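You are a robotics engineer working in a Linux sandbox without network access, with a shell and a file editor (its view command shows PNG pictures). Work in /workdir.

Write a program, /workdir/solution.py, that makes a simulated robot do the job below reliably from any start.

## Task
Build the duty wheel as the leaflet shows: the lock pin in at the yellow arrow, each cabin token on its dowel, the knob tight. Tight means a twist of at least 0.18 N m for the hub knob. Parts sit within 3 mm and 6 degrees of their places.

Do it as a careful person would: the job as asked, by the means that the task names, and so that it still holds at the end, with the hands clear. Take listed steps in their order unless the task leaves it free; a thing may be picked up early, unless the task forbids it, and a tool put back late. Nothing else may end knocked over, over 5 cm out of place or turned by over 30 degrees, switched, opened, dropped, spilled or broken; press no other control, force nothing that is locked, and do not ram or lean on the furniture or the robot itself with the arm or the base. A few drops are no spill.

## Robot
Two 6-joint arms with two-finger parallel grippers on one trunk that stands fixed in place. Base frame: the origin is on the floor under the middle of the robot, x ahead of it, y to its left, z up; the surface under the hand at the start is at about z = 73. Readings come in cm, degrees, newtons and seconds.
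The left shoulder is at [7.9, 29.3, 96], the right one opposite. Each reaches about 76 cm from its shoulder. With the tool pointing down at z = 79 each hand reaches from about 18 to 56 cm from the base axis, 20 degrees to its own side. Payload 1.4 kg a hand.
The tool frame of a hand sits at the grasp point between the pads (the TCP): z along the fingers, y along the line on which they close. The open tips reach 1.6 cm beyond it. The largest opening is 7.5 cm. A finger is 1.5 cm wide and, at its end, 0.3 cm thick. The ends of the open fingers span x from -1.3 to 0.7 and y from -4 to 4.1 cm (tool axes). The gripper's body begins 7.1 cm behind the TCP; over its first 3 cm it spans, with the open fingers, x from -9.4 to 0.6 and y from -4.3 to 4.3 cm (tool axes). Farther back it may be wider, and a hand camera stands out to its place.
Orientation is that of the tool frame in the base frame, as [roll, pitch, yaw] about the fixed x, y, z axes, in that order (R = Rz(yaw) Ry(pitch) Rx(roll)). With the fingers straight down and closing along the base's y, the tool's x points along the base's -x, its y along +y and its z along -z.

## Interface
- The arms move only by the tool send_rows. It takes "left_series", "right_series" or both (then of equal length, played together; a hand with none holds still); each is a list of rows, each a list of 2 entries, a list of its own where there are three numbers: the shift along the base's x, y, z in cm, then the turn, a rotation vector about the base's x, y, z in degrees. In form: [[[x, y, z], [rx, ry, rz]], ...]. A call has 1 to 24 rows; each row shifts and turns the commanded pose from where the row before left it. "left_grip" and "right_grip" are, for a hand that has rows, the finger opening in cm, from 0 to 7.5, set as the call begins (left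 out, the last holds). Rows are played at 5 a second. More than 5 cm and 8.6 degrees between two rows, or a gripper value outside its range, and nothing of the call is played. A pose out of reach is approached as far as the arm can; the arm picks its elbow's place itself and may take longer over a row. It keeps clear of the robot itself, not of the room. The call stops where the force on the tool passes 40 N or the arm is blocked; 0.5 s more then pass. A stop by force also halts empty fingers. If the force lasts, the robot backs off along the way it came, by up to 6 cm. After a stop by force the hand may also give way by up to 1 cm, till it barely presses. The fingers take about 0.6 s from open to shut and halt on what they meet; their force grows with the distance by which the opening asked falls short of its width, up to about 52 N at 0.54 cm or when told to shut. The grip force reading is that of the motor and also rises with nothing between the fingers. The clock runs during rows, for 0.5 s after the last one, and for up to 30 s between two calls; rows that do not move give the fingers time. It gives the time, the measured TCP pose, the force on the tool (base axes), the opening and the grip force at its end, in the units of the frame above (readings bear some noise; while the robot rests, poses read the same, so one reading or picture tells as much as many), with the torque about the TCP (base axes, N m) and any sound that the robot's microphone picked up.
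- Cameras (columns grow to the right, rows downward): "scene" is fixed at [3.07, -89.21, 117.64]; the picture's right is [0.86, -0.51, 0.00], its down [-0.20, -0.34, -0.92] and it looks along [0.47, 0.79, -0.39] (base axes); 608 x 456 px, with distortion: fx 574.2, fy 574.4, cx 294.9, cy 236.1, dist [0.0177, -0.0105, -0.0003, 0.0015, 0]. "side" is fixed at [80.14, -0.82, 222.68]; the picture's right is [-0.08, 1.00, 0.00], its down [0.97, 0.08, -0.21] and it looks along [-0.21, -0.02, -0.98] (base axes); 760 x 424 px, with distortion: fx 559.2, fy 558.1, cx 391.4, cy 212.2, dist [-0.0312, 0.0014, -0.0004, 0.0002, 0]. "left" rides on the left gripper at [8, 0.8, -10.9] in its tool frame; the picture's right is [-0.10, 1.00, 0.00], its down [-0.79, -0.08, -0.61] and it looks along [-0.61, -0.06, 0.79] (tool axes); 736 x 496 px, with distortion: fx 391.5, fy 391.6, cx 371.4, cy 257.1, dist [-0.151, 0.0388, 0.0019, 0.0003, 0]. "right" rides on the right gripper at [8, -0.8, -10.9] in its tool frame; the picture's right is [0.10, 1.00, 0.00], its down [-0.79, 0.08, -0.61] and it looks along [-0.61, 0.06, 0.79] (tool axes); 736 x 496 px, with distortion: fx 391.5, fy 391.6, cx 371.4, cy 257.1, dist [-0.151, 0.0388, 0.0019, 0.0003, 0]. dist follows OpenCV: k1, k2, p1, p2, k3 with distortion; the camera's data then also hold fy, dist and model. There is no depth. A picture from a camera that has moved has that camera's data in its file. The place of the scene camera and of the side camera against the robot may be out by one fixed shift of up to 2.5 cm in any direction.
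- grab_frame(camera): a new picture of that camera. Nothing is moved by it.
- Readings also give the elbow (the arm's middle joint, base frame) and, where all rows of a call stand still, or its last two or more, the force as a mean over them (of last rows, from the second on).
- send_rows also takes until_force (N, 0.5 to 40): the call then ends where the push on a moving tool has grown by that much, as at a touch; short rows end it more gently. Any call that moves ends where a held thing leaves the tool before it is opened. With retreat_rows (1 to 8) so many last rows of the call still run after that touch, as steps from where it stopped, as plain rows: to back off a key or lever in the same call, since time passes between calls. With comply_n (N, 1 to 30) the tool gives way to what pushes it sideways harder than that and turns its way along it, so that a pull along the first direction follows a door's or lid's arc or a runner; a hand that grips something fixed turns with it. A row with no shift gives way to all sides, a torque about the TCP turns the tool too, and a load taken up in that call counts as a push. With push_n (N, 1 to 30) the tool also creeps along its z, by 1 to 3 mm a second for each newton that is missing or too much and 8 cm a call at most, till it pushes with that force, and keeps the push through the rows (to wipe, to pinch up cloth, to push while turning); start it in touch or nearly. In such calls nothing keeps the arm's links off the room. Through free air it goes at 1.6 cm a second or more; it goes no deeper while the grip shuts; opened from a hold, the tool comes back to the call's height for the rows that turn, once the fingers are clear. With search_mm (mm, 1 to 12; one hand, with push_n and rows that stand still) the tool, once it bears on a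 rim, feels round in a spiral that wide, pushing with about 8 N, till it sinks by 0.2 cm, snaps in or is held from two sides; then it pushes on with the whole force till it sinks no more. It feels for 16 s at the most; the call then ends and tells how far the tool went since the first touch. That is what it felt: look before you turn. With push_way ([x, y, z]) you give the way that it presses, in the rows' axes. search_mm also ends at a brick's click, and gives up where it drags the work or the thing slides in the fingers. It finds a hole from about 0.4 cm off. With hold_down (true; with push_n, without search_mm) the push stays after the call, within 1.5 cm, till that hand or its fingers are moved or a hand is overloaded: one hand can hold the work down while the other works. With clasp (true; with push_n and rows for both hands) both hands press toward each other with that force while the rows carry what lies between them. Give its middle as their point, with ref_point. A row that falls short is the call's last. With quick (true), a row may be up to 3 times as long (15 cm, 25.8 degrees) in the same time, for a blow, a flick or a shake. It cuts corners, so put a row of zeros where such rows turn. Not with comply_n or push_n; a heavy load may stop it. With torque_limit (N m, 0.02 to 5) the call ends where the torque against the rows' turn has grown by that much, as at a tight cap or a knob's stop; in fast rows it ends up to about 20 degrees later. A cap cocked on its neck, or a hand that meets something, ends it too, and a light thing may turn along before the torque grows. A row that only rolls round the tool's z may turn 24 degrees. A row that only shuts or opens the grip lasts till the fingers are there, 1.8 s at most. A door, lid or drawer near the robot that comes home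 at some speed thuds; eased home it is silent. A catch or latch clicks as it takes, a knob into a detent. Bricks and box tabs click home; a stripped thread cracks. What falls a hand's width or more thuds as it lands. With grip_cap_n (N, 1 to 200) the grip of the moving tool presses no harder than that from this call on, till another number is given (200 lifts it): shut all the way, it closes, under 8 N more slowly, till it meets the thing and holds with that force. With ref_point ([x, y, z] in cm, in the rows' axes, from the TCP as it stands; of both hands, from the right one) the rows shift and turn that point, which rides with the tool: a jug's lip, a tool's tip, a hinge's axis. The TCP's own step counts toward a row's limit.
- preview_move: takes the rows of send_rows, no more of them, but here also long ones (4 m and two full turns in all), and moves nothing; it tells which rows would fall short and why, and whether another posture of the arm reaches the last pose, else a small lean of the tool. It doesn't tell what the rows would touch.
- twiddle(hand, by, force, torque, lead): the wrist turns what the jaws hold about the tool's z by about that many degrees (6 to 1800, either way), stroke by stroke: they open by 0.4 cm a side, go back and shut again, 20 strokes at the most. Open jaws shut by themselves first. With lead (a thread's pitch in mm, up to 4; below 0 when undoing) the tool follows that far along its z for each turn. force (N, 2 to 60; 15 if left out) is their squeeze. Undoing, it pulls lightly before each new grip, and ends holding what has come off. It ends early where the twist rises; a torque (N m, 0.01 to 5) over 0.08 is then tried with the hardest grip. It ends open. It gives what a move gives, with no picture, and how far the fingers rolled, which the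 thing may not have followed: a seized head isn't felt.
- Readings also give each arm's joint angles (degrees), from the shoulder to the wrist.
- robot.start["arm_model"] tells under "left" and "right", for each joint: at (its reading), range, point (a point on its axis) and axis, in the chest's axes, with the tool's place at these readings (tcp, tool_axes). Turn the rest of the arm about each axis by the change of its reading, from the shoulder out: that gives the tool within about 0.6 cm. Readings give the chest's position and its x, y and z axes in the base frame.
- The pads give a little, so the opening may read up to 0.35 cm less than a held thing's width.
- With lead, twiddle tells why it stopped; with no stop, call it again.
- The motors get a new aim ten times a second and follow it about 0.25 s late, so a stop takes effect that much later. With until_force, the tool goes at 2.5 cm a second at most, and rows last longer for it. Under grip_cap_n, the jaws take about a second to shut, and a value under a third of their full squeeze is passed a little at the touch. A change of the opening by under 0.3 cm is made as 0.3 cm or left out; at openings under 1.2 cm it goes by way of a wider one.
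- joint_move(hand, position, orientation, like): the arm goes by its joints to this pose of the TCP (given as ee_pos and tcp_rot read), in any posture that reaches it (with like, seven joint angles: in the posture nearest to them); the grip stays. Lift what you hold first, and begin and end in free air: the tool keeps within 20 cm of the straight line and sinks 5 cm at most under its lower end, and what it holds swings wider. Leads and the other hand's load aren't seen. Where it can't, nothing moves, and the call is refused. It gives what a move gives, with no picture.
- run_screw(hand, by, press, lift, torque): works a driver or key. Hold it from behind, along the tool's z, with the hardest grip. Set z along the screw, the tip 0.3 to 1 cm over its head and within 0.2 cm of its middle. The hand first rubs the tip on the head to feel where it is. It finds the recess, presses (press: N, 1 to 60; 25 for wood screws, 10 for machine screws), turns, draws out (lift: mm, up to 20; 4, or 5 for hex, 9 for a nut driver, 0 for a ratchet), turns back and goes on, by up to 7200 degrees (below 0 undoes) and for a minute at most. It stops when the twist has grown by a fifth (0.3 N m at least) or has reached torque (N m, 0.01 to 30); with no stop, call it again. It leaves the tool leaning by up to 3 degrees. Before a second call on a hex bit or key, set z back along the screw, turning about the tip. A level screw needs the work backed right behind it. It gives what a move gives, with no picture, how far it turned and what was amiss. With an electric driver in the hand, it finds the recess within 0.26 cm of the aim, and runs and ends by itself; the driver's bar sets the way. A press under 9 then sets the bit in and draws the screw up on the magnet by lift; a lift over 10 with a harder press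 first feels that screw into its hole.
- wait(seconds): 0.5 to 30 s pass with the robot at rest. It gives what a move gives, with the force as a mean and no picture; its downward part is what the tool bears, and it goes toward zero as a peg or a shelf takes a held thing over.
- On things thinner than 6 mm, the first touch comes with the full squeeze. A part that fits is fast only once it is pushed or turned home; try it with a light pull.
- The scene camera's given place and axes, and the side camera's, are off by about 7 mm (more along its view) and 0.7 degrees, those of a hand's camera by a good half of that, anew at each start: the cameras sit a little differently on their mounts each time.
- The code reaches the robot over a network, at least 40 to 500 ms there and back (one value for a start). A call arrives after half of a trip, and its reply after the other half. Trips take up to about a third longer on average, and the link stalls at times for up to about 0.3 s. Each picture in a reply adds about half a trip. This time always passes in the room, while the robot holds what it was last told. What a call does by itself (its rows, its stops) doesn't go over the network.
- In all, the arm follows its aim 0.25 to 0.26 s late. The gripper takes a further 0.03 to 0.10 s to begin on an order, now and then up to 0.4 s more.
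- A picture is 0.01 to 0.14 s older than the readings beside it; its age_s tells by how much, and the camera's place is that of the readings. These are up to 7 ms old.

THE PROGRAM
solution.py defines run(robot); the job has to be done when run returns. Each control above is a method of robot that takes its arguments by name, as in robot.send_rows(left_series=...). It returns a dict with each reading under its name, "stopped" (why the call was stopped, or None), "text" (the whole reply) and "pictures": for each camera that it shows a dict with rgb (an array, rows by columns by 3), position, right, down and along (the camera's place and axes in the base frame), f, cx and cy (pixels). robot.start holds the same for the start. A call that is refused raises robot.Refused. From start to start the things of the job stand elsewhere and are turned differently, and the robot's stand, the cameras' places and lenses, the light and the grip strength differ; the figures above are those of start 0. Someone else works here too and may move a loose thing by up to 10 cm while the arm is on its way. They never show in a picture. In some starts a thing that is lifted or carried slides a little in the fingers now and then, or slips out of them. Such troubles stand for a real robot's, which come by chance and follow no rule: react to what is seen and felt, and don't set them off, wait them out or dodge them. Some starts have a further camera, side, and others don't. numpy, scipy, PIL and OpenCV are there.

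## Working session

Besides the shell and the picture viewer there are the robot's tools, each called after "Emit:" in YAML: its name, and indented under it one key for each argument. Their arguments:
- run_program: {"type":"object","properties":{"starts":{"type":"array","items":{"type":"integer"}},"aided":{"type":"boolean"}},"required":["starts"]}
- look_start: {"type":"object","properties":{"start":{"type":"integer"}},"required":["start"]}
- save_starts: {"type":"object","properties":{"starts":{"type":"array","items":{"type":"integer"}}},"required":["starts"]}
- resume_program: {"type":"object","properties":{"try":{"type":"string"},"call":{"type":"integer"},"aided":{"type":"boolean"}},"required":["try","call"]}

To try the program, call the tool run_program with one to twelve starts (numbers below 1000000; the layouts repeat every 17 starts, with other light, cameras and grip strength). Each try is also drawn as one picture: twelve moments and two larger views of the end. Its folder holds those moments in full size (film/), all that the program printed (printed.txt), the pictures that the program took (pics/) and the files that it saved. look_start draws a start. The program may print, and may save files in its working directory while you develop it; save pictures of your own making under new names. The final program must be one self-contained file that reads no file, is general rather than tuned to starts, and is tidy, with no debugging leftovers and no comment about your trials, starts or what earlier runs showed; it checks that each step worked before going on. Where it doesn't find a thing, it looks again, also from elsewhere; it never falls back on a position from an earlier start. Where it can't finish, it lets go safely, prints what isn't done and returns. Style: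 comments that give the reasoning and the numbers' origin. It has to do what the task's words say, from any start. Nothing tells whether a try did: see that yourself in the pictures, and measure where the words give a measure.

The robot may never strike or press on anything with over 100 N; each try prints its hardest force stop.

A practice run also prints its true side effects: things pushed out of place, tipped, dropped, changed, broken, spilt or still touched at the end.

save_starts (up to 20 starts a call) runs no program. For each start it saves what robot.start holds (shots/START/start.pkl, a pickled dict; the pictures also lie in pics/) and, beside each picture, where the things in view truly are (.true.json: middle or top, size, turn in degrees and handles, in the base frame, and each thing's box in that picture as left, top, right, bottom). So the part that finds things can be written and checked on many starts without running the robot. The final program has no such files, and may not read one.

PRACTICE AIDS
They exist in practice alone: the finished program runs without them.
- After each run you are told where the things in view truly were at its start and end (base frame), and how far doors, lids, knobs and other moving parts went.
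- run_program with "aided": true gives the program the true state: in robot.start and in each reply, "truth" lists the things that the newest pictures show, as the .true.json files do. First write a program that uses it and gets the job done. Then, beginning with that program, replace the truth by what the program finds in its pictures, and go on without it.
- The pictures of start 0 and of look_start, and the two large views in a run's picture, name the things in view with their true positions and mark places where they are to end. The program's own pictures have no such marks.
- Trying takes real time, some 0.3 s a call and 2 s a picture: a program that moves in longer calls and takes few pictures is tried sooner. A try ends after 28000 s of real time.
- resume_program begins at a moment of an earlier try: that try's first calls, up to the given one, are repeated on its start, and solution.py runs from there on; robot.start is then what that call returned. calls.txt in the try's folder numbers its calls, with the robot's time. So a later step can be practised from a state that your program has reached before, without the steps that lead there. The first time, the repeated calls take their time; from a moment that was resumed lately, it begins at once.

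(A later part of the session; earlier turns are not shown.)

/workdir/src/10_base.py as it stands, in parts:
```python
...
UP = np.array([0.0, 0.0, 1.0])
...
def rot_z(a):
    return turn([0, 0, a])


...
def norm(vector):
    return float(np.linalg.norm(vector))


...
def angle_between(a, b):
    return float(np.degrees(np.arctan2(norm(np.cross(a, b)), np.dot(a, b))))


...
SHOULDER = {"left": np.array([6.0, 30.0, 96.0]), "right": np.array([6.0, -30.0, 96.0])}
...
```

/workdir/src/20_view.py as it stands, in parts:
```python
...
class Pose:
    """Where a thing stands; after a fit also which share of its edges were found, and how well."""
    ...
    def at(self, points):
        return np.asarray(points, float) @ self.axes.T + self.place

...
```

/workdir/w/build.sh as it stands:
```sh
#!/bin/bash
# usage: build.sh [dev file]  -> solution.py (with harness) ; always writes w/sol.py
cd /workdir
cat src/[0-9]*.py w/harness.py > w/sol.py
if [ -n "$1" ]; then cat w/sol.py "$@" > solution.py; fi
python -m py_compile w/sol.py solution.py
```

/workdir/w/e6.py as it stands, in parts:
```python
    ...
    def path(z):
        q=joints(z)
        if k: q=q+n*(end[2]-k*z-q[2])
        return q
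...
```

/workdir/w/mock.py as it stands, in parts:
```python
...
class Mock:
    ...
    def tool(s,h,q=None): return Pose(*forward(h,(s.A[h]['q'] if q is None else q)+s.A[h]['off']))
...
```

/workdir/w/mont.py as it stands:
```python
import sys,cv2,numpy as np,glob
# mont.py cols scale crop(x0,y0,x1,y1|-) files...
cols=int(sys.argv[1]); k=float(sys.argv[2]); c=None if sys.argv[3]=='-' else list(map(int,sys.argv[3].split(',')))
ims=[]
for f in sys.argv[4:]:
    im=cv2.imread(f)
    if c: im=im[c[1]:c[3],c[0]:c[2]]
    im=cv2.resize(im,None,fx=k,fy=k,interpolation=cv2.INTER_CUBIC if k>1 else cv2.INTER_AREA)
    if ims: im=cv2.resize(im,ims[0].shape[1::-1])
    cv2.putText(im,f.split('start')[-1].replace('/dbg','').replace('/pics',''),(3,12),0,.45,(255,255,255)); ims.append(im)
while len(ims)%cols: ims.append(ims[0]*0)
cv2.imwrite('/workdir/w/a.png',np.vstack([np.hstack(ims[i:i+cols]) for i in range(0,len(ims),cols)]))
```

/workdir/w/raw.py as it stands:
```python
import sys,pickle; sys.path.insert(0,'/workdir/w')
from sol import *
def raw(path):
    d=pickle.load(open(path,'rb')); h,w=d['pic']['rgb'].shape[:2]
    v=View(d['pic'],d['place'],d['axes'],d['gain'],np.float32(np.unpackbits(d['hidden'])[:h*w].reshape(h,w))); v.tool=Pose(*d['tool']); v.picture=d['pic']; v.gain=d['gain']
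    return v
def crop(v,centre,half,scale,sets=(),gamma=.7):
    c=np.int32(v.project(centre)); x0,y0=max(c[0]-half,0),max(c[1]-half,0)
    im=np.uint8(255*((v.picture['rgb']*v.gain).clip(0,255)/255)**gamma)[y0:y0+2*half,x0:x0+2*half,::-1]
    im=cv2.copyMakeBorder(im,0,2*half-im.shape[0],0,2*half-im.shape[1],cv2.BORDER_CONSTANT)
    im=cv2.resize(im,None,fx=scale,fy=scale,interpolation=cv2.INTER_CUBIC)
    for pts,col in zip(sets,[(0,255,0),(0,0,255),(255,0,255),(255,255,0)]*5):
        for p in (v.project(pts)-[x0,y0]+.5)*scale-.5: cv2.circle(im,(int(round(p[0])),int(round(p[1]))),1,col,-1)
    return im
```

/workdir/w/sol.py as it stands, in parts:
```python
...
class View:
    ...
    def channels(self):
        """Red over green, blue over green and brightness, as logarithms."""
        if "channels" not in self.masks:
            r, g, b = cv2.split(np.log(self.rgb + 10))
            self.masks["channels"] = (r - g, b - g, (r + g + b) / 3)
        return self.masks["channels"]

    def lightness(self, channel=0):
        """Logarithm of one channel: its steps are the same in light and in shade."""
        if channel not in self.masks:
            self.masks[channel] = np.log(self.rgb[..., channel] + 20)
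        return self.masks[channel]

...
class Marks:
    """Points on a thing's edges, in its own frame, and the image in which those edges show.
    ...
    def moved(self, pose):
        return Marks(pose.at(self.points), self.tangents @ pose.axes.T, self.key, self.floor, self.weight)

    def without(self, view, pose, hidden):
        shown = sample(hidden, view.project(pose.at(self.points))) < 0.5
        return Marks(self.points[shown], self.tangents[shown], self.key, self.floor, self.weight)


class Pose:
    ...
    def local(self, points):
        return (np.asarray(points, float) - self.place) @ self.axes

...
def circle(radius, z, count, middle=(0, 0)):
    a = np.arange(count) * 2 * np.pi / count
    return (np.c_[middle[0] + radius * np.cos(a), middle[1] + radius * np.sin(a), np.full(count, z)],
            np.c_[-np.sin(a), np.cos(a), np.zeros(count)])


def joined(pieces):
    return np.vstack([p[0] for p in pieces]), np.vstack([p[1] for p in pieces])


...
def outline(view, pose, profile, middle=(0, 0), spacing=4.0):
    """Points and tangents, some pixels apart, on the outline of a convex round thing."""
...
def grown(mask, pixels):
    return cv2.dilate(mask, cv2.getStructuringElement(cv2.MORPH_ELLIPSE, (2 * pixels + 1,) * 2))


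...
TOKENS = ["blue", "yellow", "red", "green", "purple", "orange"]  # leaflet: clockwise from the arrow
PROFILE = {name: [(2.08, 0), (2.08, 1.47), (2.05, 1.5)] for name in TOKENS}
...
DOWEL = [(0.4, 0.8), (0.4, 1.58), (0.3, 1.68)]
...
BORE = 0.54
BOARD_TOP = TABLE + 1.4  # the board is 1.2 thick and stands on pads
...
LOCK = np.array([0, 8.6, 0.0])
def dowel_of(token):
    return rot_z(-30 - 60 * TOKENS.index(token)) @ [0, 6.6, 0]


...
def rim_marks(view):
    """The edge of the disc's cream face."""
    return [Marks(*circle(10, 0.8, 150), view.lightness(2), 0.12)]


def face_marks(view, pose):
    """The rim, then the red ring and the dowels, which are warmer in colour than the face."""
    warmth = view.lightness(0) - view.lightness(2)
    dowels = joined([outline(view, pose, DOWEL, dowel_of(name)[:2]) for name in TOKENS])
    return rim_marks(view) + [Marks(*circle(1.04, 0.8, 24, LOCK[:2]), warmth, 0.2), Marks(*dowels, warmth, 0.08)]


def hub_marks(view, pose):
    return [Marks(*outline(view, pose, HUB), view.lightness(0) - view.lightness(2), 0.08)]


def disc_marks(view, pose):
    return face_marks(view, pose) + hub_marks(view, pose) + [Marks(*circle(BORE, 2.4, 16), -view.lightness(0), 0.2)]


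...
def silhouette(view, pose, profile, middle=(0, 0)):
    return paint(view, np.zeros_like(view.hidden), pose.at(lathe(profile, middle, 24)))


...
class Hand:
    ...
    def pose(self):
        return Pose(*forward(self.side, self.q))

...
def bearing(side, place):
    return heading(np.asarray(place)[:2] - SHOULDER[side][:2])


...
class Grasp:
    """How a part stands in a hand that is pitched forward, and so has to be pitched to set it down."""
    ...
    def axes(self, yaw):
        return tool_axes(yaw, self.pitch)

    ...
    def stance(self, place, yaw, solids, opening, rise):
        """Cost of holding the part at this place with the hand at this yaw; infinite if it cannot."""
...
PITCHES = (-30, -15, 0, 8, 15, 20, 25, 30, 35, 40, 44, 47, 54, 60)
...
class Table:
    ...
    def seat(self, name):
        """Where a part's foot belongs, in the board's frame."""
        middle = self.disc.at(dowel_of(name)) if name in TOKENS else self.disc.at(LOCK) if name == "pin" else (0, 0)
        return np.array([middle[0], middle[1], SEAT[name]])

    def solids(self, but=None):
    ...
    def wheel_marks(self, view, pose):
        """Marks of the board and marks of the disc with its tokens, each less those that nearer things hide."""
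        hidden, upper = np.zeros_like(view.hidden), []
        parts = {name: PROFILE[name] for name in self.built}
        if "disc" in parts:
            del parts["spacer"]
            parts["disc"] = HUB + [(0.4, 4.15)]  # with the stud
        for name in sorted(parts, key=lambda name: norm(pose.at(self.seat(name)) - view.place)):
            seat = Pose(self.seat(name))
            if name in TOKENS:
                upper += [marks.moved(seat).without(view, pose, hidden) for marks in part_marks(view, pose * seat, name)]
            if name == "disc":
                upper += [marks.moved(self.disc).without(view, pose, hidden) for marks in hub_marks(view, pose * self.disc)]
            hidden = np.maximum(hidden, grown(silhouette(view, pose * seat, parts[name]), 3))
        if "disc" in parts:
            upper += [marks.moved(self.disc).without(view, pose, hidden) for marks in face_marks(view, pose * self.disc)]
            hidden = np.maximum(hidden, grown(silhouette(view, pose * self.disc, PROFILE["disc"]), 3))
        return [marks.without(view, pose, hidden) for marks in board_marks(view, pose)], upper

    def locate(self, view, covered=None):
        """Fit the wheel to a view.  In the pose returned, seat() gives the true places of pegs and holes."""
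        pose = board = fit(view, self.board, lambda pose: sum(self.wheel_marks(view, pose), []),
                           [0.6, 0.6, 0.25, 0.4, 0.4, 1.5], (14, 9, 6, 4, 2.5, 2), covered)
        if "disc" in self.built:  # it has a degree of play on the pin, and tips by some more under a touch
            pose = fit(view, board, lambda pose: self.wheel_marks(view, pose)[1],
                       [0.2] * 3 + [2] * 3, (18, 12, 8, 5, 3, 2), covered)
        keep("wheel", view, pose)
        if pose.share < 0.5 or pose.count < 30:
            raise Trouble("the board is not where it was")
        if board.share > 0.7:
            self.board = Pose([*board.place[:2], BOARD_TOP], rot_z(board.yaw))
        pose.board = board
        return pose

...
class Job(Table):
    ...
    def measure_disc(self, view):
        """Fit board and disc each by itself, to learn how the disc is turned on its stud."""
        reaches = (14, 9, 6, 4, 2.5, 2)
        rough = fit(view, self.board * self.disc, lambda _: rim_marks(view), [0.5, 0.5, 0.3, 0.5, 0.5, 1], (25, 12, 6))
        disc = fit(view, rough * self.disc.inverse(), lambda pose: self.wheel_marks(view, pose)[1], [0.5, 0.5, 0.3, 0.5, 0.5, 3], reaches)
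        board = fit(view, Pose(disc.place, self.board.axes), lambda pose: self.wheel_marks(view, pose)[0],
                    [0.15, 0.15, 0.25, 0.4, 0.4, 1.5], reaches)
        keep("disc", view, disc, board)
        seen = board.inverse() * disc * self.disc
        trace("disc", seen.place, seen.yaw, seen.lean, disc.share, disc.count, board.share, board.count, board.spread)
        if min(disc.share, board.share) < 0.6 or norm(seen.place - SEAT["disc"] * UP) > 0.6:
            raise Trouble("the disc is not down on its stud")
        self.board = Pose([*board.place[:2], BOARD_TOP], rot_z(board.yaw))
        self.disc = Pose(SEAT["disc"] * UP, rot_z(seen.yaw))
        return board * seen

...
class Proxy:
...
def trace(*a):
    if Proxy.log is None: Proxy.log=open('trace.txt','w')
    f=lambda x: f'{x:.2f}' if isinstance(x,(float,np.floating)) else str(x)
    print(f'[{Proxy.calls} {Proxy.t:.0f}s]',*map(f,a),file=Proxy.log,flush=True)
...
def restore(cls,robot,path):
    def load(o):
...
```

```bash
cd /workdir; awk -F'[][ ]' '$2>=181 && $2<=232' runs/021_start9/trace.txt | cut -c1-150; python w/mont.py 2 1 - runs/021_start9/dbg/0{208,210,212,216}.jpg
```

```text
[181 320s] done [ 0.05 -0.09 -0.08] 0.98 ray [ 0.54 -0.51 -0.67]
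[181 320s] CHECKPOINT red
[181 320s] ===== red 0.56 left -15 39.75 -38.37 [30. 11. 73.]
[183 329s] far [20.84 38.85 72.91] 0.98
[185 333s] near [20.81 38.9  72.93] 0.99 miss [0.4  0.02 0.2 ]
[187 336s] near [20.84 38.93 72.88] 0.99 miss [ 0.21  0.01 -0.03]
[188 338s] grip 4.09 50.20
[191 344s]   held [-0.18  0.01 -0.07] up [ 0.06 -1.45] 1.00 99
[197 355s] ===== red 0.53 right 8 60.03 30.66 None
[200 364s] far [29.67 11.04 73.27] 1.00
[202 367s] near [29.43 11.11 73.34] 1.00 miss [0.16 0.1  0.21]
[204 371s] near [29.41 11.12 73.33] 1.00 miss [-0.12  0.06 -0.15]
[205 372s] grip 4.06 50.60
[208 377s]   held [ 0.11 -0.    0.11] up [-0.54  0.55] 1.00 97
[208 377s]   at [ 0.64 -0.24  3.99] lean 1.56 wheel [52.19 -2.08 74.45] 1.53 0.71 208 F [-1.8, -1.2, 0.4]
[210 381s]   held [0.11 0.   0.13] up [-0.64  0.63] 1.00 97
[210 381s]   at [ 0.03 -0.51  1.22] lean 0.78 wheel [52.04 -1.81 74.44] 0.69 0.81 200 F [-1.1, 0.5, 0.5]
[212 385s]   held [ 0.11 -0.    0.13] up [-0.68  0.56] 1.00 97
[212 385s]   at [0.25 0.11 0.82] lean 2.22 wheel [52.16 -1.7  74.53] 3.40 0.84 219 F [0.2, 0.5, 3.8]
[212 385s] MISSED
[214 388s]   held [ 0.11 -0.    0.12] up [-0.91  0.37] 1.00 97
[214 388s]   at [0.02 0.61 1.81] lean 2.49 wheel [51.96 -1.76 74.26] 1.95 0.66 172 F [1.4, 0.1, 1.1]
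[216 392s]   held [0.11 0.   0.13] up [-0.82  0.64] 1.00 97
[216 392s]   at [-0.17 -0.38  1.26] lean 6.43 wheel [52.21 -1.63 74.56] 7.78 0.68 170 F [-0.9, 0.1, 5.0]
[216 392s] MISSED
[218 396s]   held [ 0.1  -0.    0.13] up [-0.72  0.24] 1.00 97
[218 396s]   at [-0.12 -0.16  1.5 ] lean 3.74 wheel [52.13 -1.67 74.4 ] 4.28 0.66 168 F [-0.1, 0.5, 1.0]
[220 400s]   held [ 0.11 -0.    0.12] up [-0.74  0.48] 1.00 97
[220 400s]   at [ 0.03 -0.83  0.8 ] lean 0.81 wheel [52.17 -1.64 74.46] 3.67 0.90 232 F [-0.3, -0.1, 6.7]
[220 400s] MISSED
[222 404s]   held [ 0.1  -0.    0.14] up [-0.75  0.41] 1.00 97
[222 404s]   at [-0.19  0.67  1.68] lean 1.87 wheel [51.98 -1.71 74.23] 2.16 0.63 162 F [1.5, 1.1, 1.6]
[224 408s]   held [ 0.11 -0.    0.13] up [-0.8   0.69] 1.00 97
[224 408s]   at [-0.4  -0.14  1.29] lean 6.56 wheel [52.23 -1.59 74.51] 7.92 0.72 175 F [-0.6, -0.6, 5.9]
[224 408s] MISSED
[226 411s]   held [ 0.11 -0.    0.12] up [-0.78  0.61] 1.00 97
[226 411s]   at [-0.35 -0.04  1.32] lean 3.21 wheel [52.16 -1.68 74.34] 4.51 0.69 167 F [0.0, -0.1, 1.9]
[228 415s]   held [ 0.11 -0.    0.13] up [-0.76  0.6 ] 1.00 97
[228 415s]   at [ 0.41 -0.71  0.81] lean 0.70 wheel [52.18 -1.65 74.47] 3.88 0.83 209 F [-0.8, -0.5, 5.7]
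[228 415s] MISSED
[230 419s]   held [0.11 0.   0.13] up [-0.94  0.46] 1.00 97
[230 419s]   at [-0.35  0.53  1.56] lean 2.06 wheel [51.96 -1.72 74.23] 2.11 0.66 167 F [-0.3, -0.5, 0.1]
[232 423s]   held [ 0.1  -0.    0.13] up [-0.8   0.51] 1.00 97
[232 423s]   at [-0.24 -0.37  1.29] lean 6.82 wheel [52.24 -1.62 74.54] 8.29 0.68 164 F [-0.7, -0.7, 4.6]
[232 423s] MISSED
```

View /workdir/w/a.png

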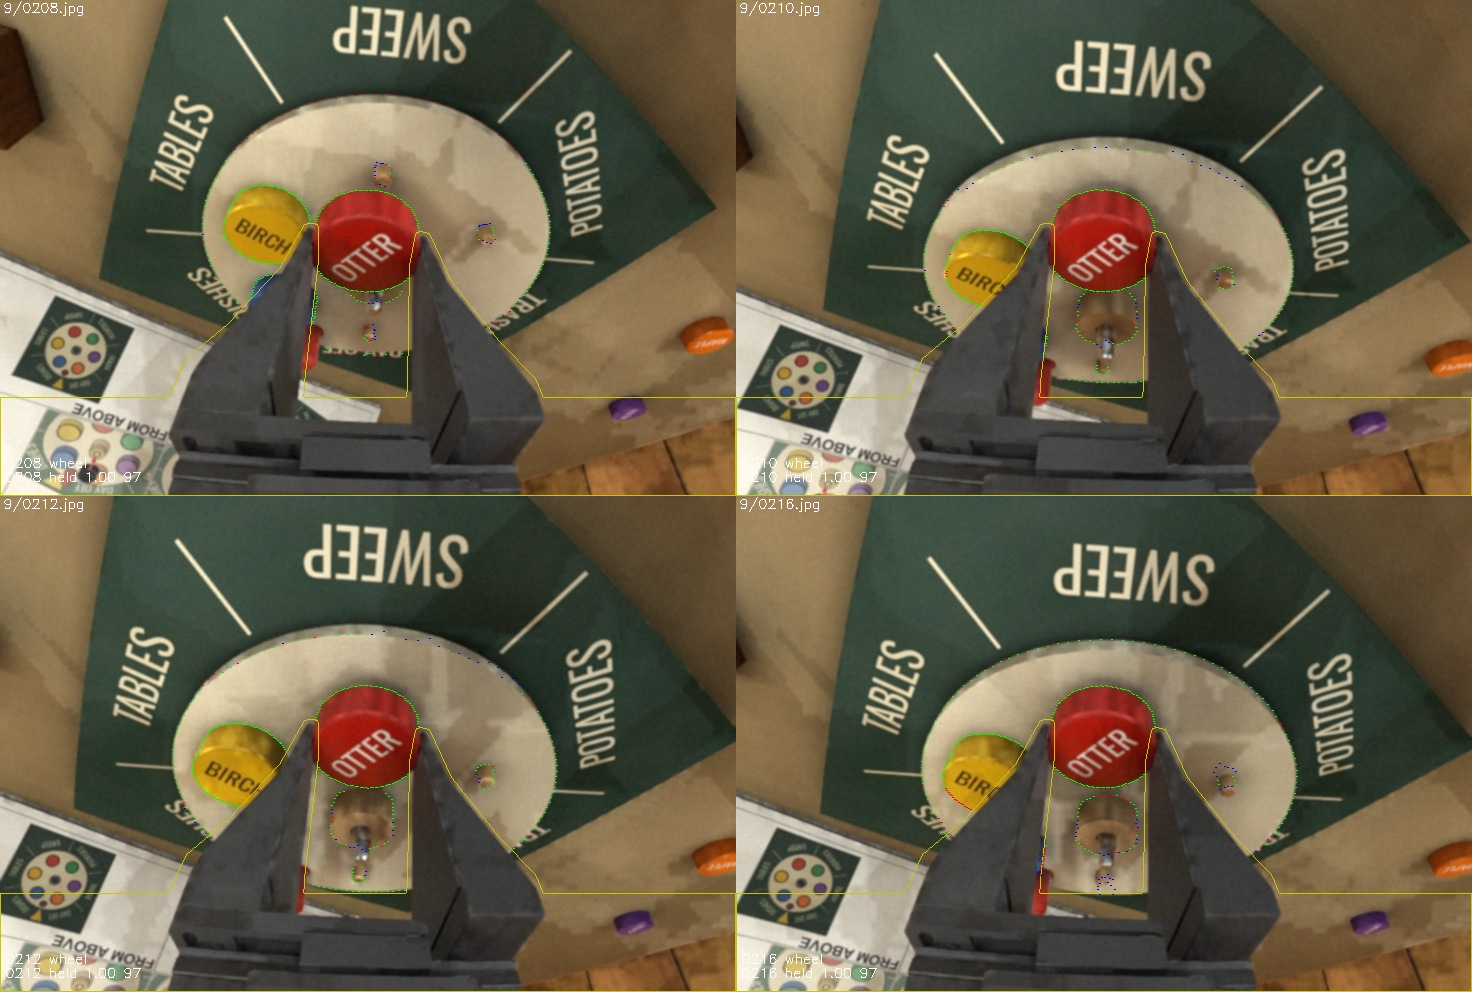

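```bash
cd /workdir; for s in 4 7; do sed -n '/CHECKPOINT collar/,$p' runs/021_start$s/trace.txt | cut -c1-150; done; python w/mont.py 2 1 - runs/021_start4/dbg/030{5,7}.jpg runs/021_start7/dbg/027{7,9}.jpg
```

```text
[260 466s] CHECKPOINT collar
[260 466s] ===== collar 1.22 right 35 54.85 21.31 None
[262 470s] far [41.71 20.04 73.61] 1.00
[264 473s] near [41.61 20.15 73.53] 0.99 miss [0.11 0.16 0.02]
[266 477s] near [41.61 20.22 73.51] 0.99 miss [-0.18  0.1  -0.31]
[268 481s] near [41.63 20.18 73.52] 0.98 miss [ 0.08 -0.02  0.18]
[270 484s] near [41.6  20.2  73.52] 1.00 miss [-0.22 -0.   -0.32]
[272 488s] near [41.59 20.16 73.53] 1.00 miss [-0.33 -0.02 -0.33]
[274 492s] near [41.61 20.2  73.5 ] 0.98 miss [0.4  0.05 0.13]
[275 494s] grip 2.67 44.10
[278 499s]   held [-0.37  0.01  0.08] up [-0.7  -1.25] 0.96 51
[278 499s]   at [-0.22 -0.41  4.26] lean 0.69 wheel [ 53.08 -11.56  74.49] 0.69 0.97 629 F [3.5, 1.0, -0.4]
[280 503s]   held [-0.38  0.    0.1 ] up [-0.69 -1.48] 0.83 44
[280 503s]   at [-0.04 -0.3   2.29] lean 0.24 wheel [ 52.87 -11.29  74.31] 0.42 0.99 730 F [-0.5, 0.9, 0.0]
[282 507s]   held [-0.38  0.01  0.1 ] up [-0.9  -1.41] 0.90 47
[282 507s]   at [-0.02  0.01  0.74] lean 0.22 wheel [ 52.87 -11.29  74.33] 0.41 0.98 734 F [-0.2, 0.0, 1.8]
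[284 509s]   held [-0.15 -0.04 -0.58] up [-1.04 -6.2 ] 0.79 41
[284 509s]   at [-0.5  -0.21  0.47] lean 5.21 wheel [ 52.96 -11.53  74.29] 0.31 0.97 719 F [-1.2, -0.9, 3.6]
[286 511s]   held [-0.26 -0.01 -0.28] up [-1.04 -8.06] 0.59 32
[286 511s]   at [-0.27 -0.12  0.35] lean 1.42 wheel [ 52.95 -11.52  74.25] 0.26 0.97 742 F [-7.0, -1.4, 6.1]
[286 511s] ROCK
[288 516s]   held [-0.39 -0.    0.04] up [-0.44 -7.97] 0.65 35
[288 516s]   at [-0.03 -0.03  0.14] lean 0.87 wheel [ 52.96 -11.37  74.39] 0.46 0.97 737 F [0.6, -0.8, 3.2]
[292 520s] done [0.02 0.01 0.13] 0.90 ray [ 0.61  0.29 -0.74]
[292 520s] CHECKPOINT knob
[292 520s] ===== knob 1.42 left 40 -10.65 -41.40 None
[295 528s] far [57.79 20.01 72.65] 0.87
[297 532s] near [57.83 20.32 72.58] 0.82 miss [0.21 0.21 0.06]
[299 536s] near [57.84 20.34 72.58] 0.72 miss [-0.03 -0.1   0.05]
[300 537s] grip 3.27 43.20
[303 543s]   held [ 0.01 -0.01 -0.12] up [-0.27  0.04] 0.94 79
[303 543s]   at [-0.27  0.35  3.65] lean 0.72 wheel [ 52.88 -11.84  74.42] 0.37 0.95 589 F [-3.7, 3.7, -0.3]
[305 546s]   held [ 0.02  0.   -0.13] up [-0.61  0.2 ] 1.00 84
[305 546s]   at [-0.18 -0.3   1.55] lean 0.34 wheel [ 53.09 -11.57  74.39] 0.37 0.96 629 F [0.4, 0.1, 0.4]
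[307 550s]   held [-0.01 -0.01 -0.09] up [-0.47  0.12] 0.92 77
[307 550s]   at [ 0.13 -0.08  0.73] lean 0.37 wheel [ 53.03 -11.56  74.35] 0.36 0.96 640 F [-1.0, -0.6, 4.7]
[245 436s] CHECKPOINT collar
[245 436s] ===== collar 0.28 left 8 -5.34 -31.46 None
[247 439s] far [39.71 27.2  72.93] 1.00
[249 443s] near [39.65 27.27 72.81] 0.98 miss [ 0.02  0.14 -0.03]
[251 447s] near [39.65 27.28 72.79] 0.98 miss [ 0.02 -0.    0.01]
[252 448s] grip 2.66 44.20
[255 454s]   held [ 0.05  0.   -0.12] up [-0.71  1.95] 0.95 56
[255 454s]   at [-0.04 -0.28  5.19] lean 1.83 wheel [47.35  4.65 74.31] 0.80 0.95 631 F [-4.0, 2.7, -0.5]
[257 458s]   held [ 0.01  0.01 -0.07] up [-0.27  1.  ] 0.95 56
[257 458s]   at [ 0.16 -0.14  2.66] lean 1.56 wheel [47.34  4.68 74.3 ] 0.76 0.93 659 F [0.4, -0.5, 1.3]
[259 462s]   held [-0.04  0.01  0.  ] up [-0.57 -0.13] 0.93 56
[259 462s]   at [ 0.07 -0.01  0.67] lean 1.28 wheel [47.28  4.71 74.31] 0.75 0.88 663 F [-0.7, -1.7, 1.2]
[261 465s]   held [-0.05  0.01  0.  ] up [-0.63  0.18] 0.95 58
[261 465s]   at [-0.06  0.01  0.05] lean 0.30 wheel [47.17  4.6  74.33] 0.75 0.87 664 F [-3.6, 2.5, 0.8]
[265 470s] done [ 0.02 -0.04  0.09] 0.85 ray [ 0.4  -0.29 -0.87]
[265 470s] CHECKPOINT knob
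[265 470s] ===== knob 0.65 left 15 16.58 -31.73 None
[267 474s] far [56.6  45.23 72.95] 0.77
[269 478s] near [56.55 45.37 72.89] 0.73 miss [-0.03  0.15 -0.22]
[271 482s] near [56.54 45.36 72.92] 0.62 miss [-0.01 -0.07  0.08]
[272 484s] grip 3.28 44.40
[275 490s]   held [-0.02  0.01 -0.09] up [-1.15 -0.21] 0.85 72
[275 490s]   at [-0.1  -0.31  3.66] lean 1.53 wheel [47.33  4.5  74.51] 1.05 0.96 589 F [4.1, -3.2, -1.0]
[277 493s]   held [-0.05  0.01 -0.09] up [-1.12 -2.64] 0.85 73
[277 493s]   at [-0.   -0.12  1.77] lean 2.25 wheel [47.34  4.7  74.3 ] 0.78 0.94 619 F [-0.3, -0.2, 1.1]
[279 497s]   held [-0.07  0.02 -0.19] up [ -0.85 -11.5 ] 0.98 84
[279 497s]   at [-0.16  0.08  1.02] lean 8.72 wheel [47.31  4.71 74.23] 0.68 0.92 639 F [-0.6, 0.3, 9.1]
```

View /workdir/w/a.png

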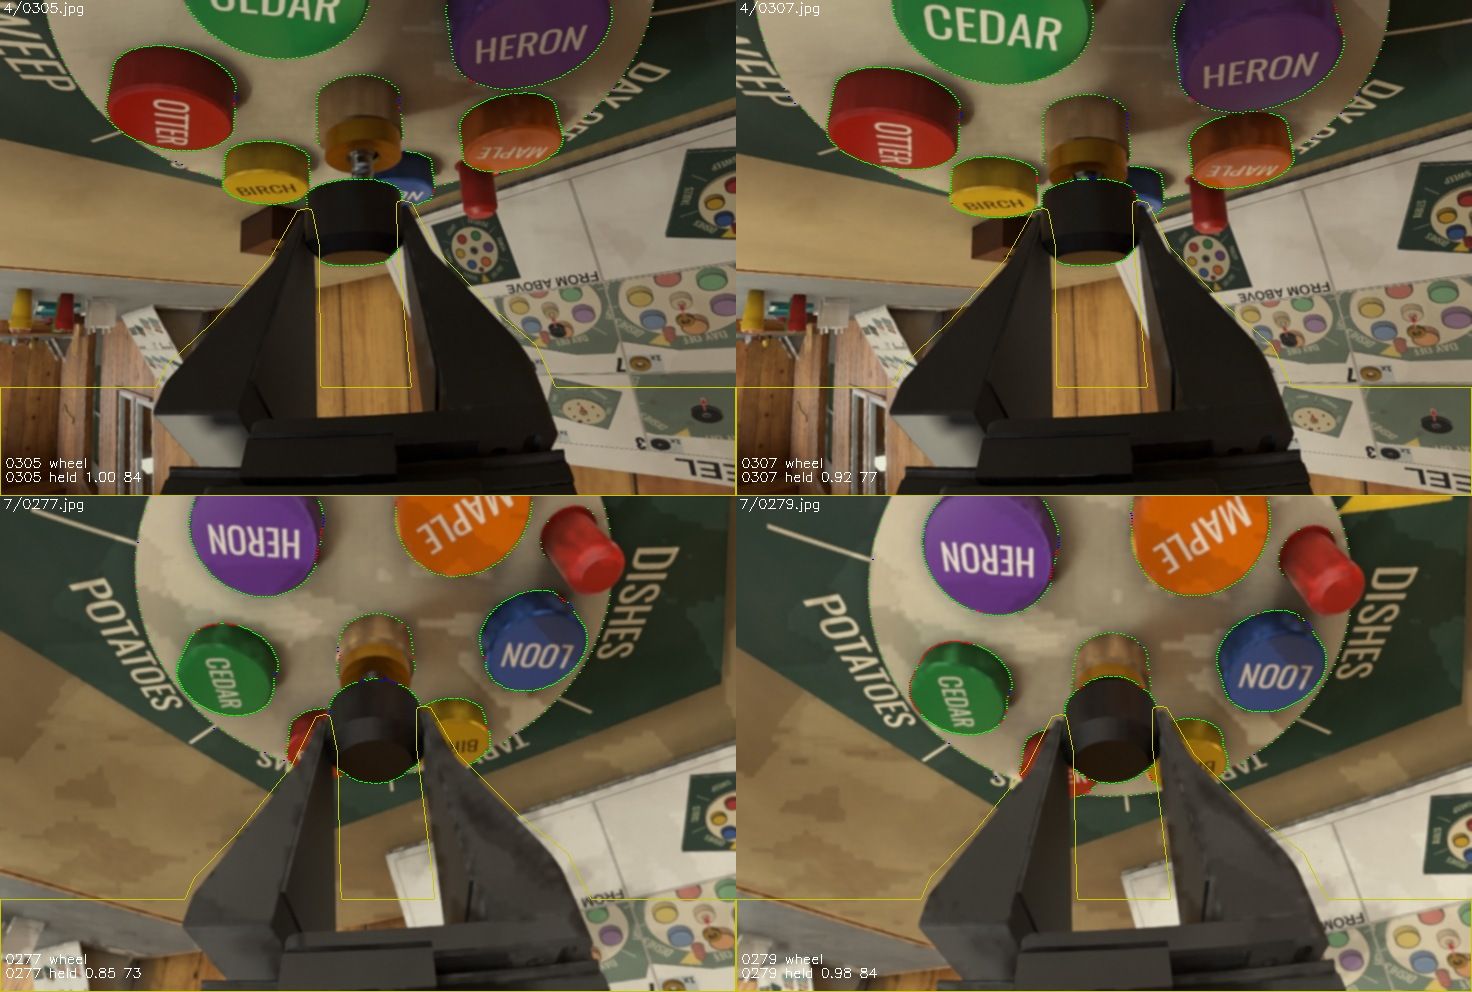

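```bash
cd /workdir; cat > w/t21.py <<'EOF'
from raw import *
ims=[]
for run,n in [(4,297),(4,299),(4,303),(4,307),(7,269),(7,271),(7,277),(7,279)]:
    v=raw(f'/workdir/runs/021_start{run}/dbg/{n:04d}.pkl')
    g=Grasp(None,'knob',round(float(angle_between(v.tool.axes[:,2],-UP))))
    ims.append(crop(v,v.tool.at(g.foot)+(1.1 if n not in (297,269) else .5)*UP,70,2.7,gamma=.45))
cv2.imwrite('/workdir/w/a.png',np.vstack([np.hstack(ims[:4]),np.hstack(ims[4:])]))
EOF
cd w && python t21.py
```

```text
(no output)
```

View /workdir/w/a.png

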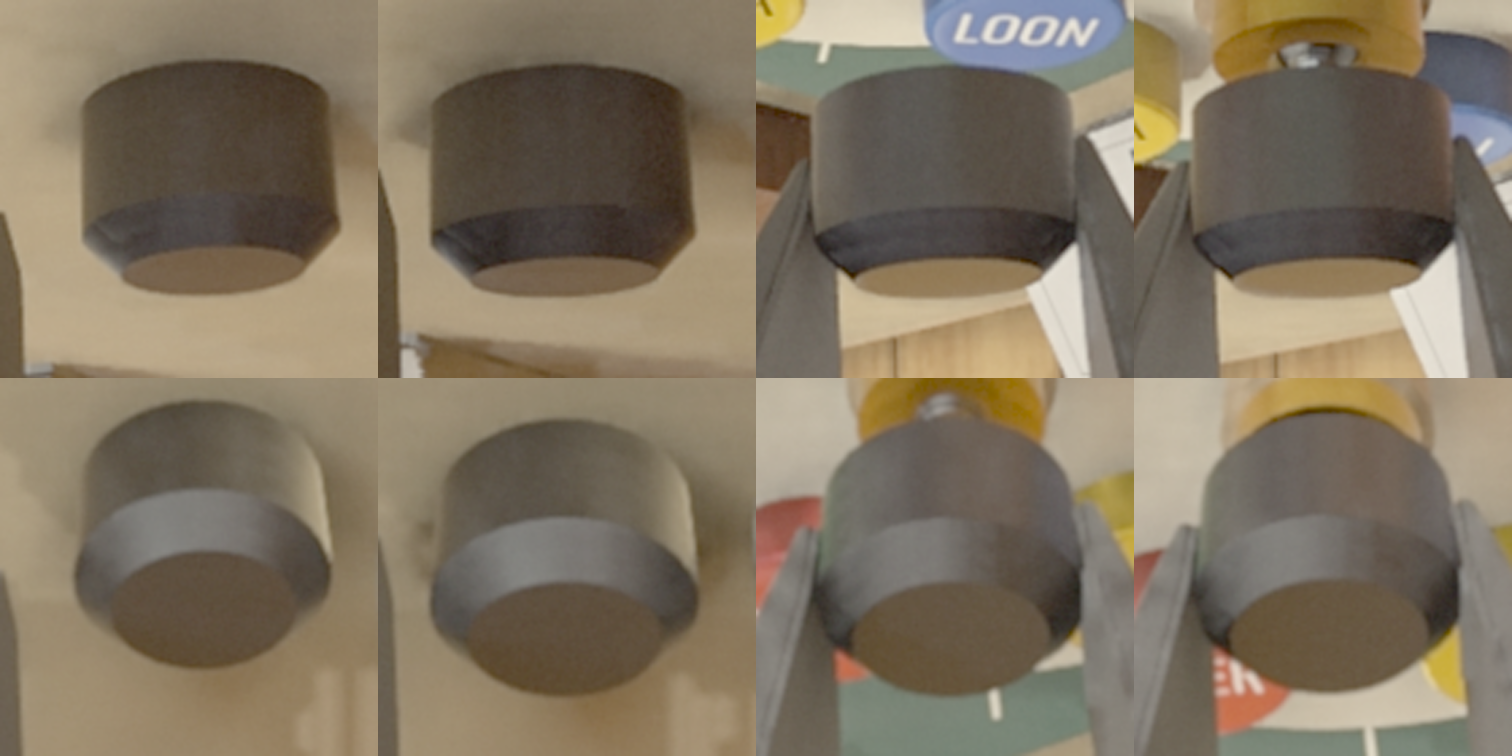

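```bash
cd /workdir; head -3 runs/021_start4/calls.txt | cut -c1-150; sed -n '290,294p' runs/021_start4/calls.txt | cut -c1-120; cat > w/t22.py <<'EOF'
from raw import *
import json,glob
job=restore(Job,None,'/workdir/runs/021_start4/state_knob.pkl'); job.loose={}; job.leaflet=None
for h in job.hands: h.offsets=np.zeros(6)
for s in range(17):
    T={}
    for f in glob.glob(f'/workdir/shots/{s}/pics/*.true.json'):
        for t in json.load(open(f))['things']: T[t['name']]=t
    b=T['duty board']; job.board=Pose([*b['centre'][:2],BOARD_TOP],rot_z(b['yaw'])); place=job.board.at(job.seat('knob')); solids=job.solids('knob'); out=[]
    h=min(job.hands,key=lambda h:norm(place-SHOULDER[h.side]))
    for p in (0,8,15,20,25,30,35,40,44):
        g=Grasp(h,'knob',p); be=bearing(h.side,place)
        ys=[y for y in range(-120,121,5) if g.stance(place,be+y,solids,5,2.5)<np.inf]
        out.append(f'{p}:{min(ys)}..{max(ys)}({len(ys)*5})' if ys else f'{p}:-')
    print(s,place[:2],'%.0f'%norm((place-SHOULDER[h.side])[:2]),h.side[0],*out)
EOF
cd w; python t22.py
```

```text
1 0.1 s grab_frame
2 2.9 s send_rows
3 7.7 s send_rows
290 518.3 s send_rows
291 520.5 s send_rows
292 520.6 s grab_frame
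293 524.7 s send_rows
294 528.1 s send_rows
0 [58.4 -7.9] 57 r 0:- 8:- 15:- 20:- 25:-40..40(85) 30:-55..55(115) 35:-60..60(125) 40:-65..65(135) 44:-65..65(135)
1 [52.7  2.6] 54 l 0:- 8:- 15:-20..20(45) 20:-60..60(125) 25:-65..65(135) 30:-70..70(145) 35:-75..75(155) 40:-75..75(155) 44:-75..75(155)
2 [52.5 -6. ] 52 r 0:-115..115(40) 8:- 15:-75..75(155) 20:-80..80(165) 25:-80..80(165) 30:-80..80(165) 35:-80..80(165) 40:-80..80(165) 44:-80..80(165)
3 [52.8  3.7] 54 l 0:- 8:- 15:-40..40(85) 20:-65..65(135) 25:-70..70(145) 30:-75..75(155) 35:-75..75(155) 40:-75..75(155) 44:-75..75(155)
4 [ 52.5 -11. ] 50 r 0:-115..115(100) 8:-110..110(225) 15:-110..110(225) 20:-100..100(205) 25:-95..95(195) 30:-90..90(185) 35:-90..90(185) 40:-85..85(175) 44:-85..85(175)
5 [52.   7.5] 51 l 0:-115..115(70) 8:-110..110(225) 15:-95..95(195) 20:-90..90(185) 25:-90..90(185) 30:-85..85(175) 35:-85..85(175) 40:-85..85(175) 44:-85..85(175)
6 [45.9 -4.9] 47 r 0:-115..115(235) 8:-110..110(225) 15:-110..110(225) 20:-105..105(215) 25:-105..105(215) 30:-100..100(205) 35:-95..95(195) 40:-95..95(195) 44:-90..90(185)
7 [47.7  5.2] 49 l 0:-115..115(170) 8:-110..110(225) 15:-110..110(225) 20:-105..105(215) 25:-100..100(205) 30:-95..95(195) 35:-95..95(195) 40:-90..90(185) 44:-90..90(185)
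8 [50.6 -2.5] 52 r 0:-115..115(40) 8:- 15:-75..75(155) 20:-80..80(165) 25:-80..80(165) 30:-80..80(165) 35:-80..80(165) 40:-80..80(165) 44:-80..80(165)
9 [52.4 -1.6] 54 r 0:- 8:- 15:- 20:-55..55(115) 25:-65..65(135) 30:-70..70(145) 35:-70..70(145) 40:-75..75(155) 44:-75..75(155)
10 [52.5  4. ] 53 l 0:-115..115(20) 8:- 15:-55..55(115) 20:-70..70(145) 25:-75..75(155) 30:-75..75(155) 35:-75..75(155) 40:-75..75(155) 44:-75..75(155)
11 [57.5 -6. ] 57 r 0:- 8:- 15:- 20:- 25:-40..40(85) 30:-55..55(115) 35:-60..60(125) 40:-65..65(135) 44:-65..65(135)
12 [49.2 -0.1] 53 r 0:-115..115(40) 8:- 15:-70..70(145) 20:-80..80(165) 25:-80..80(165) 30:-80..80(165) 35:-80..80(165) 40:-80..80(165) 44:-80..80(165)
13 [51.8 -5.4] 52 r 0:-115..115(50) 8:- 15:-85..85(175) 20:-85..85(175) 25:-85..85(175) 30:-85..85(175) 35:-85..85(175) 40:-80..80(165) 44:-80..80(165)
14 [52.5 -6. ] 52 r 0:-115..115(40) 8:- 15:-75..75(155) 20:-80..80(165) 25:-80..80(165) 30:-80..80(165) 35:-80..80(165) 40:-80..80(165) 44:-80..80(165)
15 [ 51.  -11.4] 49 r 0:-115..115(160) 8:-110..110(225) 15:-110..110(225) 20:-105..105(215) 25:-100..100(205) 30:-95..95(195) 35:-95..95(195) 40:-90..90(185) 44:-90..90(185)
16 [ 37.5 -15.7] 35 r 0:-115..115(235) 8:-115..115(235) 15:-110..110(225) 20:-105..105(215) 25:-105..105(215) 30:-100..100(205) 35:-95..95(195) 40:-95..95(195) 44:-90..90(185)
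```

```bash
cd /workdir && python - <<'EOF'
p='src/30_things.py'; s=open(p).read()
a=s.index('def face_marks('); b=s.index('def hub_marks(')
s=s[:a]+'''def mounted_rim_marks(view, pose):
    """The disc's outline on the board.  Its side may be lit like its face, but is never green."""
    points, tangents = circle(10, 0.8, 150)
    near = points[:, :2] @ pose.local(view.place)[:2] > 100
    return [Marks(points[~near], tangents[~near], view.lightness(2), 0.12),
            Marks(points[near] * [1, 1, 0], tangents[near], view.channels()[0], 0.08)]


def face_marks(view, pose):
    """The red ring and the dowels, which are warmer in colour than the face."""
    warmth = view.lightness(0) - view.lightness(2)
    dowels = joined([outline(view, pose, DOWEL, dowel_of(name)[:2]) for name in TOKENS])
    return [Marks(*circle(1.04, 0.8, 24, LOCK[:2]), warmth, 0.2), Marks(*dowels, warmth, 0.08)]


'''+s[b:]
s=s.replace("    return face_marks(view, pose) + hub_marks(view, pose) + [Marks(*circle(BORE, 2.4, 16), -view.lightness(0), 0.2)]",
"    bore = Marks(*circle(BORE, 2.4, 16), -view.lightness(0), 0.2)\n    return rim_marks(view) + face_marks(view, pose) + hub_marks(view, pose) + [bore]")
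open(p,'w').write(s)
p='src/70_job.py'; s=open(p).read()
s=s.replace('''            upper += [marks.moved(self.disc).without(view, pose, hidden) for marks in face_marks(view, pose * self.disc)]
            hidden = np.maximum(hidden, grown(silhouette(view, pose * self.disc, PROFILE["disc"]), 3))''','''            disc = pose * self.disc
            upper += [marks.moved(self.disc).without(view, pose, hidden)
                      for marks in mounted_rim_marks(view, disc) + face_marks(view, disc)]
            hidden = np.maximum(hidden, grown(silhouette(view, disc, PROFILE["disc"]), 3))''')
s=s.replace('def locate(self, view, covered=None):','def locate(self, view, covered=None, touched=False):')
s=s.replace('''[0.2] * 3 + [2] * 3, (18, 12, 8, 5, 3, 2), covered)''','''[0.2] * 3 + [2] * 3 if touched else [0.1, 0.1, 0.05, 0.2, 0.2, 2], (18, 12, 8, 5, 3, 2), covered)''')
s=s.replace("it has a degree of play on the pin, and tips by some more under a touch","it has two degrees of play on the pin, and tips by three under a touch")
open(p,'w').write(s)
p='src/80_work.py'; s=open(p).read()
s=s.replace("lambda _: rim_marks(view), [0.5, 0.5, 0.3, 0.5, 0.5, 1]","lambda pose: mounted_rim_marks(view, pose), [0.5, 0.5, 0.3, 0.5, 0.5, 1]")
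open(p,'w').write(s)
EOF
w/build.sh; cat > w/t19.py <<'EOF'
import sys,glob,re,os; sys.path.insert(0,'/workdir/w')
from raw import *
import sol
run=sys.argv[1]; lo,hi=map(int,sys.argv[2:4]); states=sorted((pickle.load(open(p,'rb'))[0],p) for p in glob.glob(run+'/state_*.pkl'))
for ln in open(run+'/trace.txt'):
    m=re.match(r'\[(\d+) .*  held \[(.*?)\]',ln)
    if m: H=np.array(m.group(2).split(),float)
    m=re.match(r'\[(\d+) .*  at (\[.*?\])',ln)
    if not m: continue
    n=int(m.group(1)); st=[p for c,p in states if c<n][-1]; name=st.split('state_')[1][:-4]
    if name in('spacer','disc') or not lo<=n<=hi: continue
    job=restore(Job,None,st); v=raw(f'{run}/dbg/{n:04d}.pkl')
    g=Grasp(None,name,min(PITCHES,key=lambda p:abs(p-angle_between(v.tool.axes[:,2],-UP)))); part=Pose(v.tool.at(g.foot+H))
    out=[]
    for t in (False,True):
        try: w=job.locate(v,grown(silhouette(v,part,PROFILE[name]),4),t)
        except Trouble as e: out.append('fail'); continue
        out+=[(w.local(part.place)-job.seat(name))@w.axes.T,'%.2f %d'%(w.share,w.count),'lean %.1f yaw %.1f |'%(w.lean,w.yaw-job.board.yaw)]
    print(n,name,*out)
EOF
python w/t19.py runs/021_start9 140 232
```

```text
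146 blue [0.04 0.29 3.45] 0.87 200 lean 0.5 yaw -0.3 | [0.04 0.29 3.45] 0.87 200 lean 0.5 yaw -0.3 |
148 blue [ 0.07 -0.15  1.18] 0.92 209 lean 0.5 yaw -0.2 | [ 0.07 -0.15  1.18] 0.91 208 lean 0.5 yaw -0.2 |
150 blue [ 0.02 -0.04  0.73] 0.88 203 lean 1.4 yaw 0.3 | [ 0.02 -0.04  0.73] 0.88 203 lean 1.5 yaw 0.3 |
152 blue [0.21 0.05 1.77] 0.91 219 lean 0.5 yaw 0.1 | [0.21 0.04 1.77] 0.91 219 lean 0.5 yaw 0.1 |
154 blue [0.1  0.06 0.66] 0.90 219 lean 3.0 yaw 1.0 | [0.1  0.06 0.67] 0.90 219 lean 3.1 yaw 1.0 |
156 blue [ 0.05 -0.35  1.25] 0.93 209 lean 0.4 yaw 0.1 | [ 0.05 -0.35  1.25] 0.93 209 lean 0.4 yaw 0.1 |
158 blue [-0.02 -0.    0.03] 0.90 226 lean 0.4 yaw 0.0 | [-0.02 -0.    0.03] 0.91 227 lean 0.4 yaw 0.0 |
173 yellow [-0.14  0.38  3.96] 0.87 248 lean 0.1 yaw -0.0 | [-0.14  0.38  3.96] 0.87 248 lean 0.1 yaw -0.0 |
175 yellow [ 0.22 -0.15  2.3 ] 0.81 264 lean 0.1 yaw 0.0 | [ 0.22 -0.15  2.3 ] 0.81 261 lean 0.1 yaw 0.0 |
177 yellow [-0.04 -0.02  0.02] 0.63 191 lean 0.1 yaw 1.9 | [-0.04 -0.02  0.02] 0.63 191 lean 0.1 yaw 1.9 |
208 red [ 0.66 -0.34  3.85] 0.93 272 lean 0.6 yaw 1.1 | [ 0.66 -0.34  3.86] 0.93 272 lean 0.6 yaw 1.1 |
210 red [ 0.04 -0.54  1.23] 0.91 220 lean 0.6 yaw 0.9 | [ 0.03 -0.54  1.23] 0.91 222 lean 0.6 yaw 1.0 |
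212 red [0.28 0.12 0.73] 0.78 204 lean 2.0 yaw -0.4 | [0.24 0.11 0.83] 0.90 238 lean 3.4 yaw -0.3 |
214 red [-0.01  0.05  1.4 ] 0.91 244 lean 0.6 yaw 0.7 | [-0.01  0.05  1.4 ] 0.91 243 lean 0.6 yaw 0.7 |
216 red [ 0.03 -0.67  0.72] 0.78 194 lean 2.0 yaw -0.8 | [-0.01 -0.67  0.81] 0.92 219 lean 3.5 yaw -0.6 |
218 red [-0.05 -0.65  0.95] 0.89 217 lean 0.6 yaw 0.5 | [-0.05 -0.65  0.95] 0.90 218 lean 0.6 yaw 0.5 |
220 red [-0.07 -0.88  0.66] 0.79 204 lean 2.4 yaw -0.7 | [-0.11 -0.91  0.76] 0.95 246 lean 3.7 yaw -0.6 |
222 red [-0.16  0.05  1.21] 0.89 237 lean 0.6 yaw 0.1 | [-0.16  0.05  1.21] 0.89 237 lean 0.6 yaw 0.1 |
224 red [-0.15 -0.45  0.68] 0.75 191 lean 2.1 yaw -1.5 | [-0.22 -0.44  0.8 ] 0.90 219 lean 3.7 yaw -1.1 |
226 red [-0.24 -0.57  0.73] 0.92 218 lean 0.9 yaw -0.2 | [-0.24 -0.57  0.74] 0.92 219 lean 0.9 yaw -0.2 |
228 red [ 0.35 -0.8   0.62] 0.70 176 lean 1.8 yaw -1.7 | [ 0.27 -0.79  0.75] 0.87 228 lean 3.9 yaw -1.2 |
230 red [-0.32 -0.11  1.08] 0.91 245 lean 0.5 yaw -1.2 | [-0.32 -0.11  1.08] 0.91 244 lean 0.5 yaw -1.2 |
232 red [ 0.   -0.67  0.69] 0.70 178 lean 1.9 yaw -2.7 | [-0.06 -0.67  0.81] 0.90 215 lean 3.9 yaw -2.3 |
```

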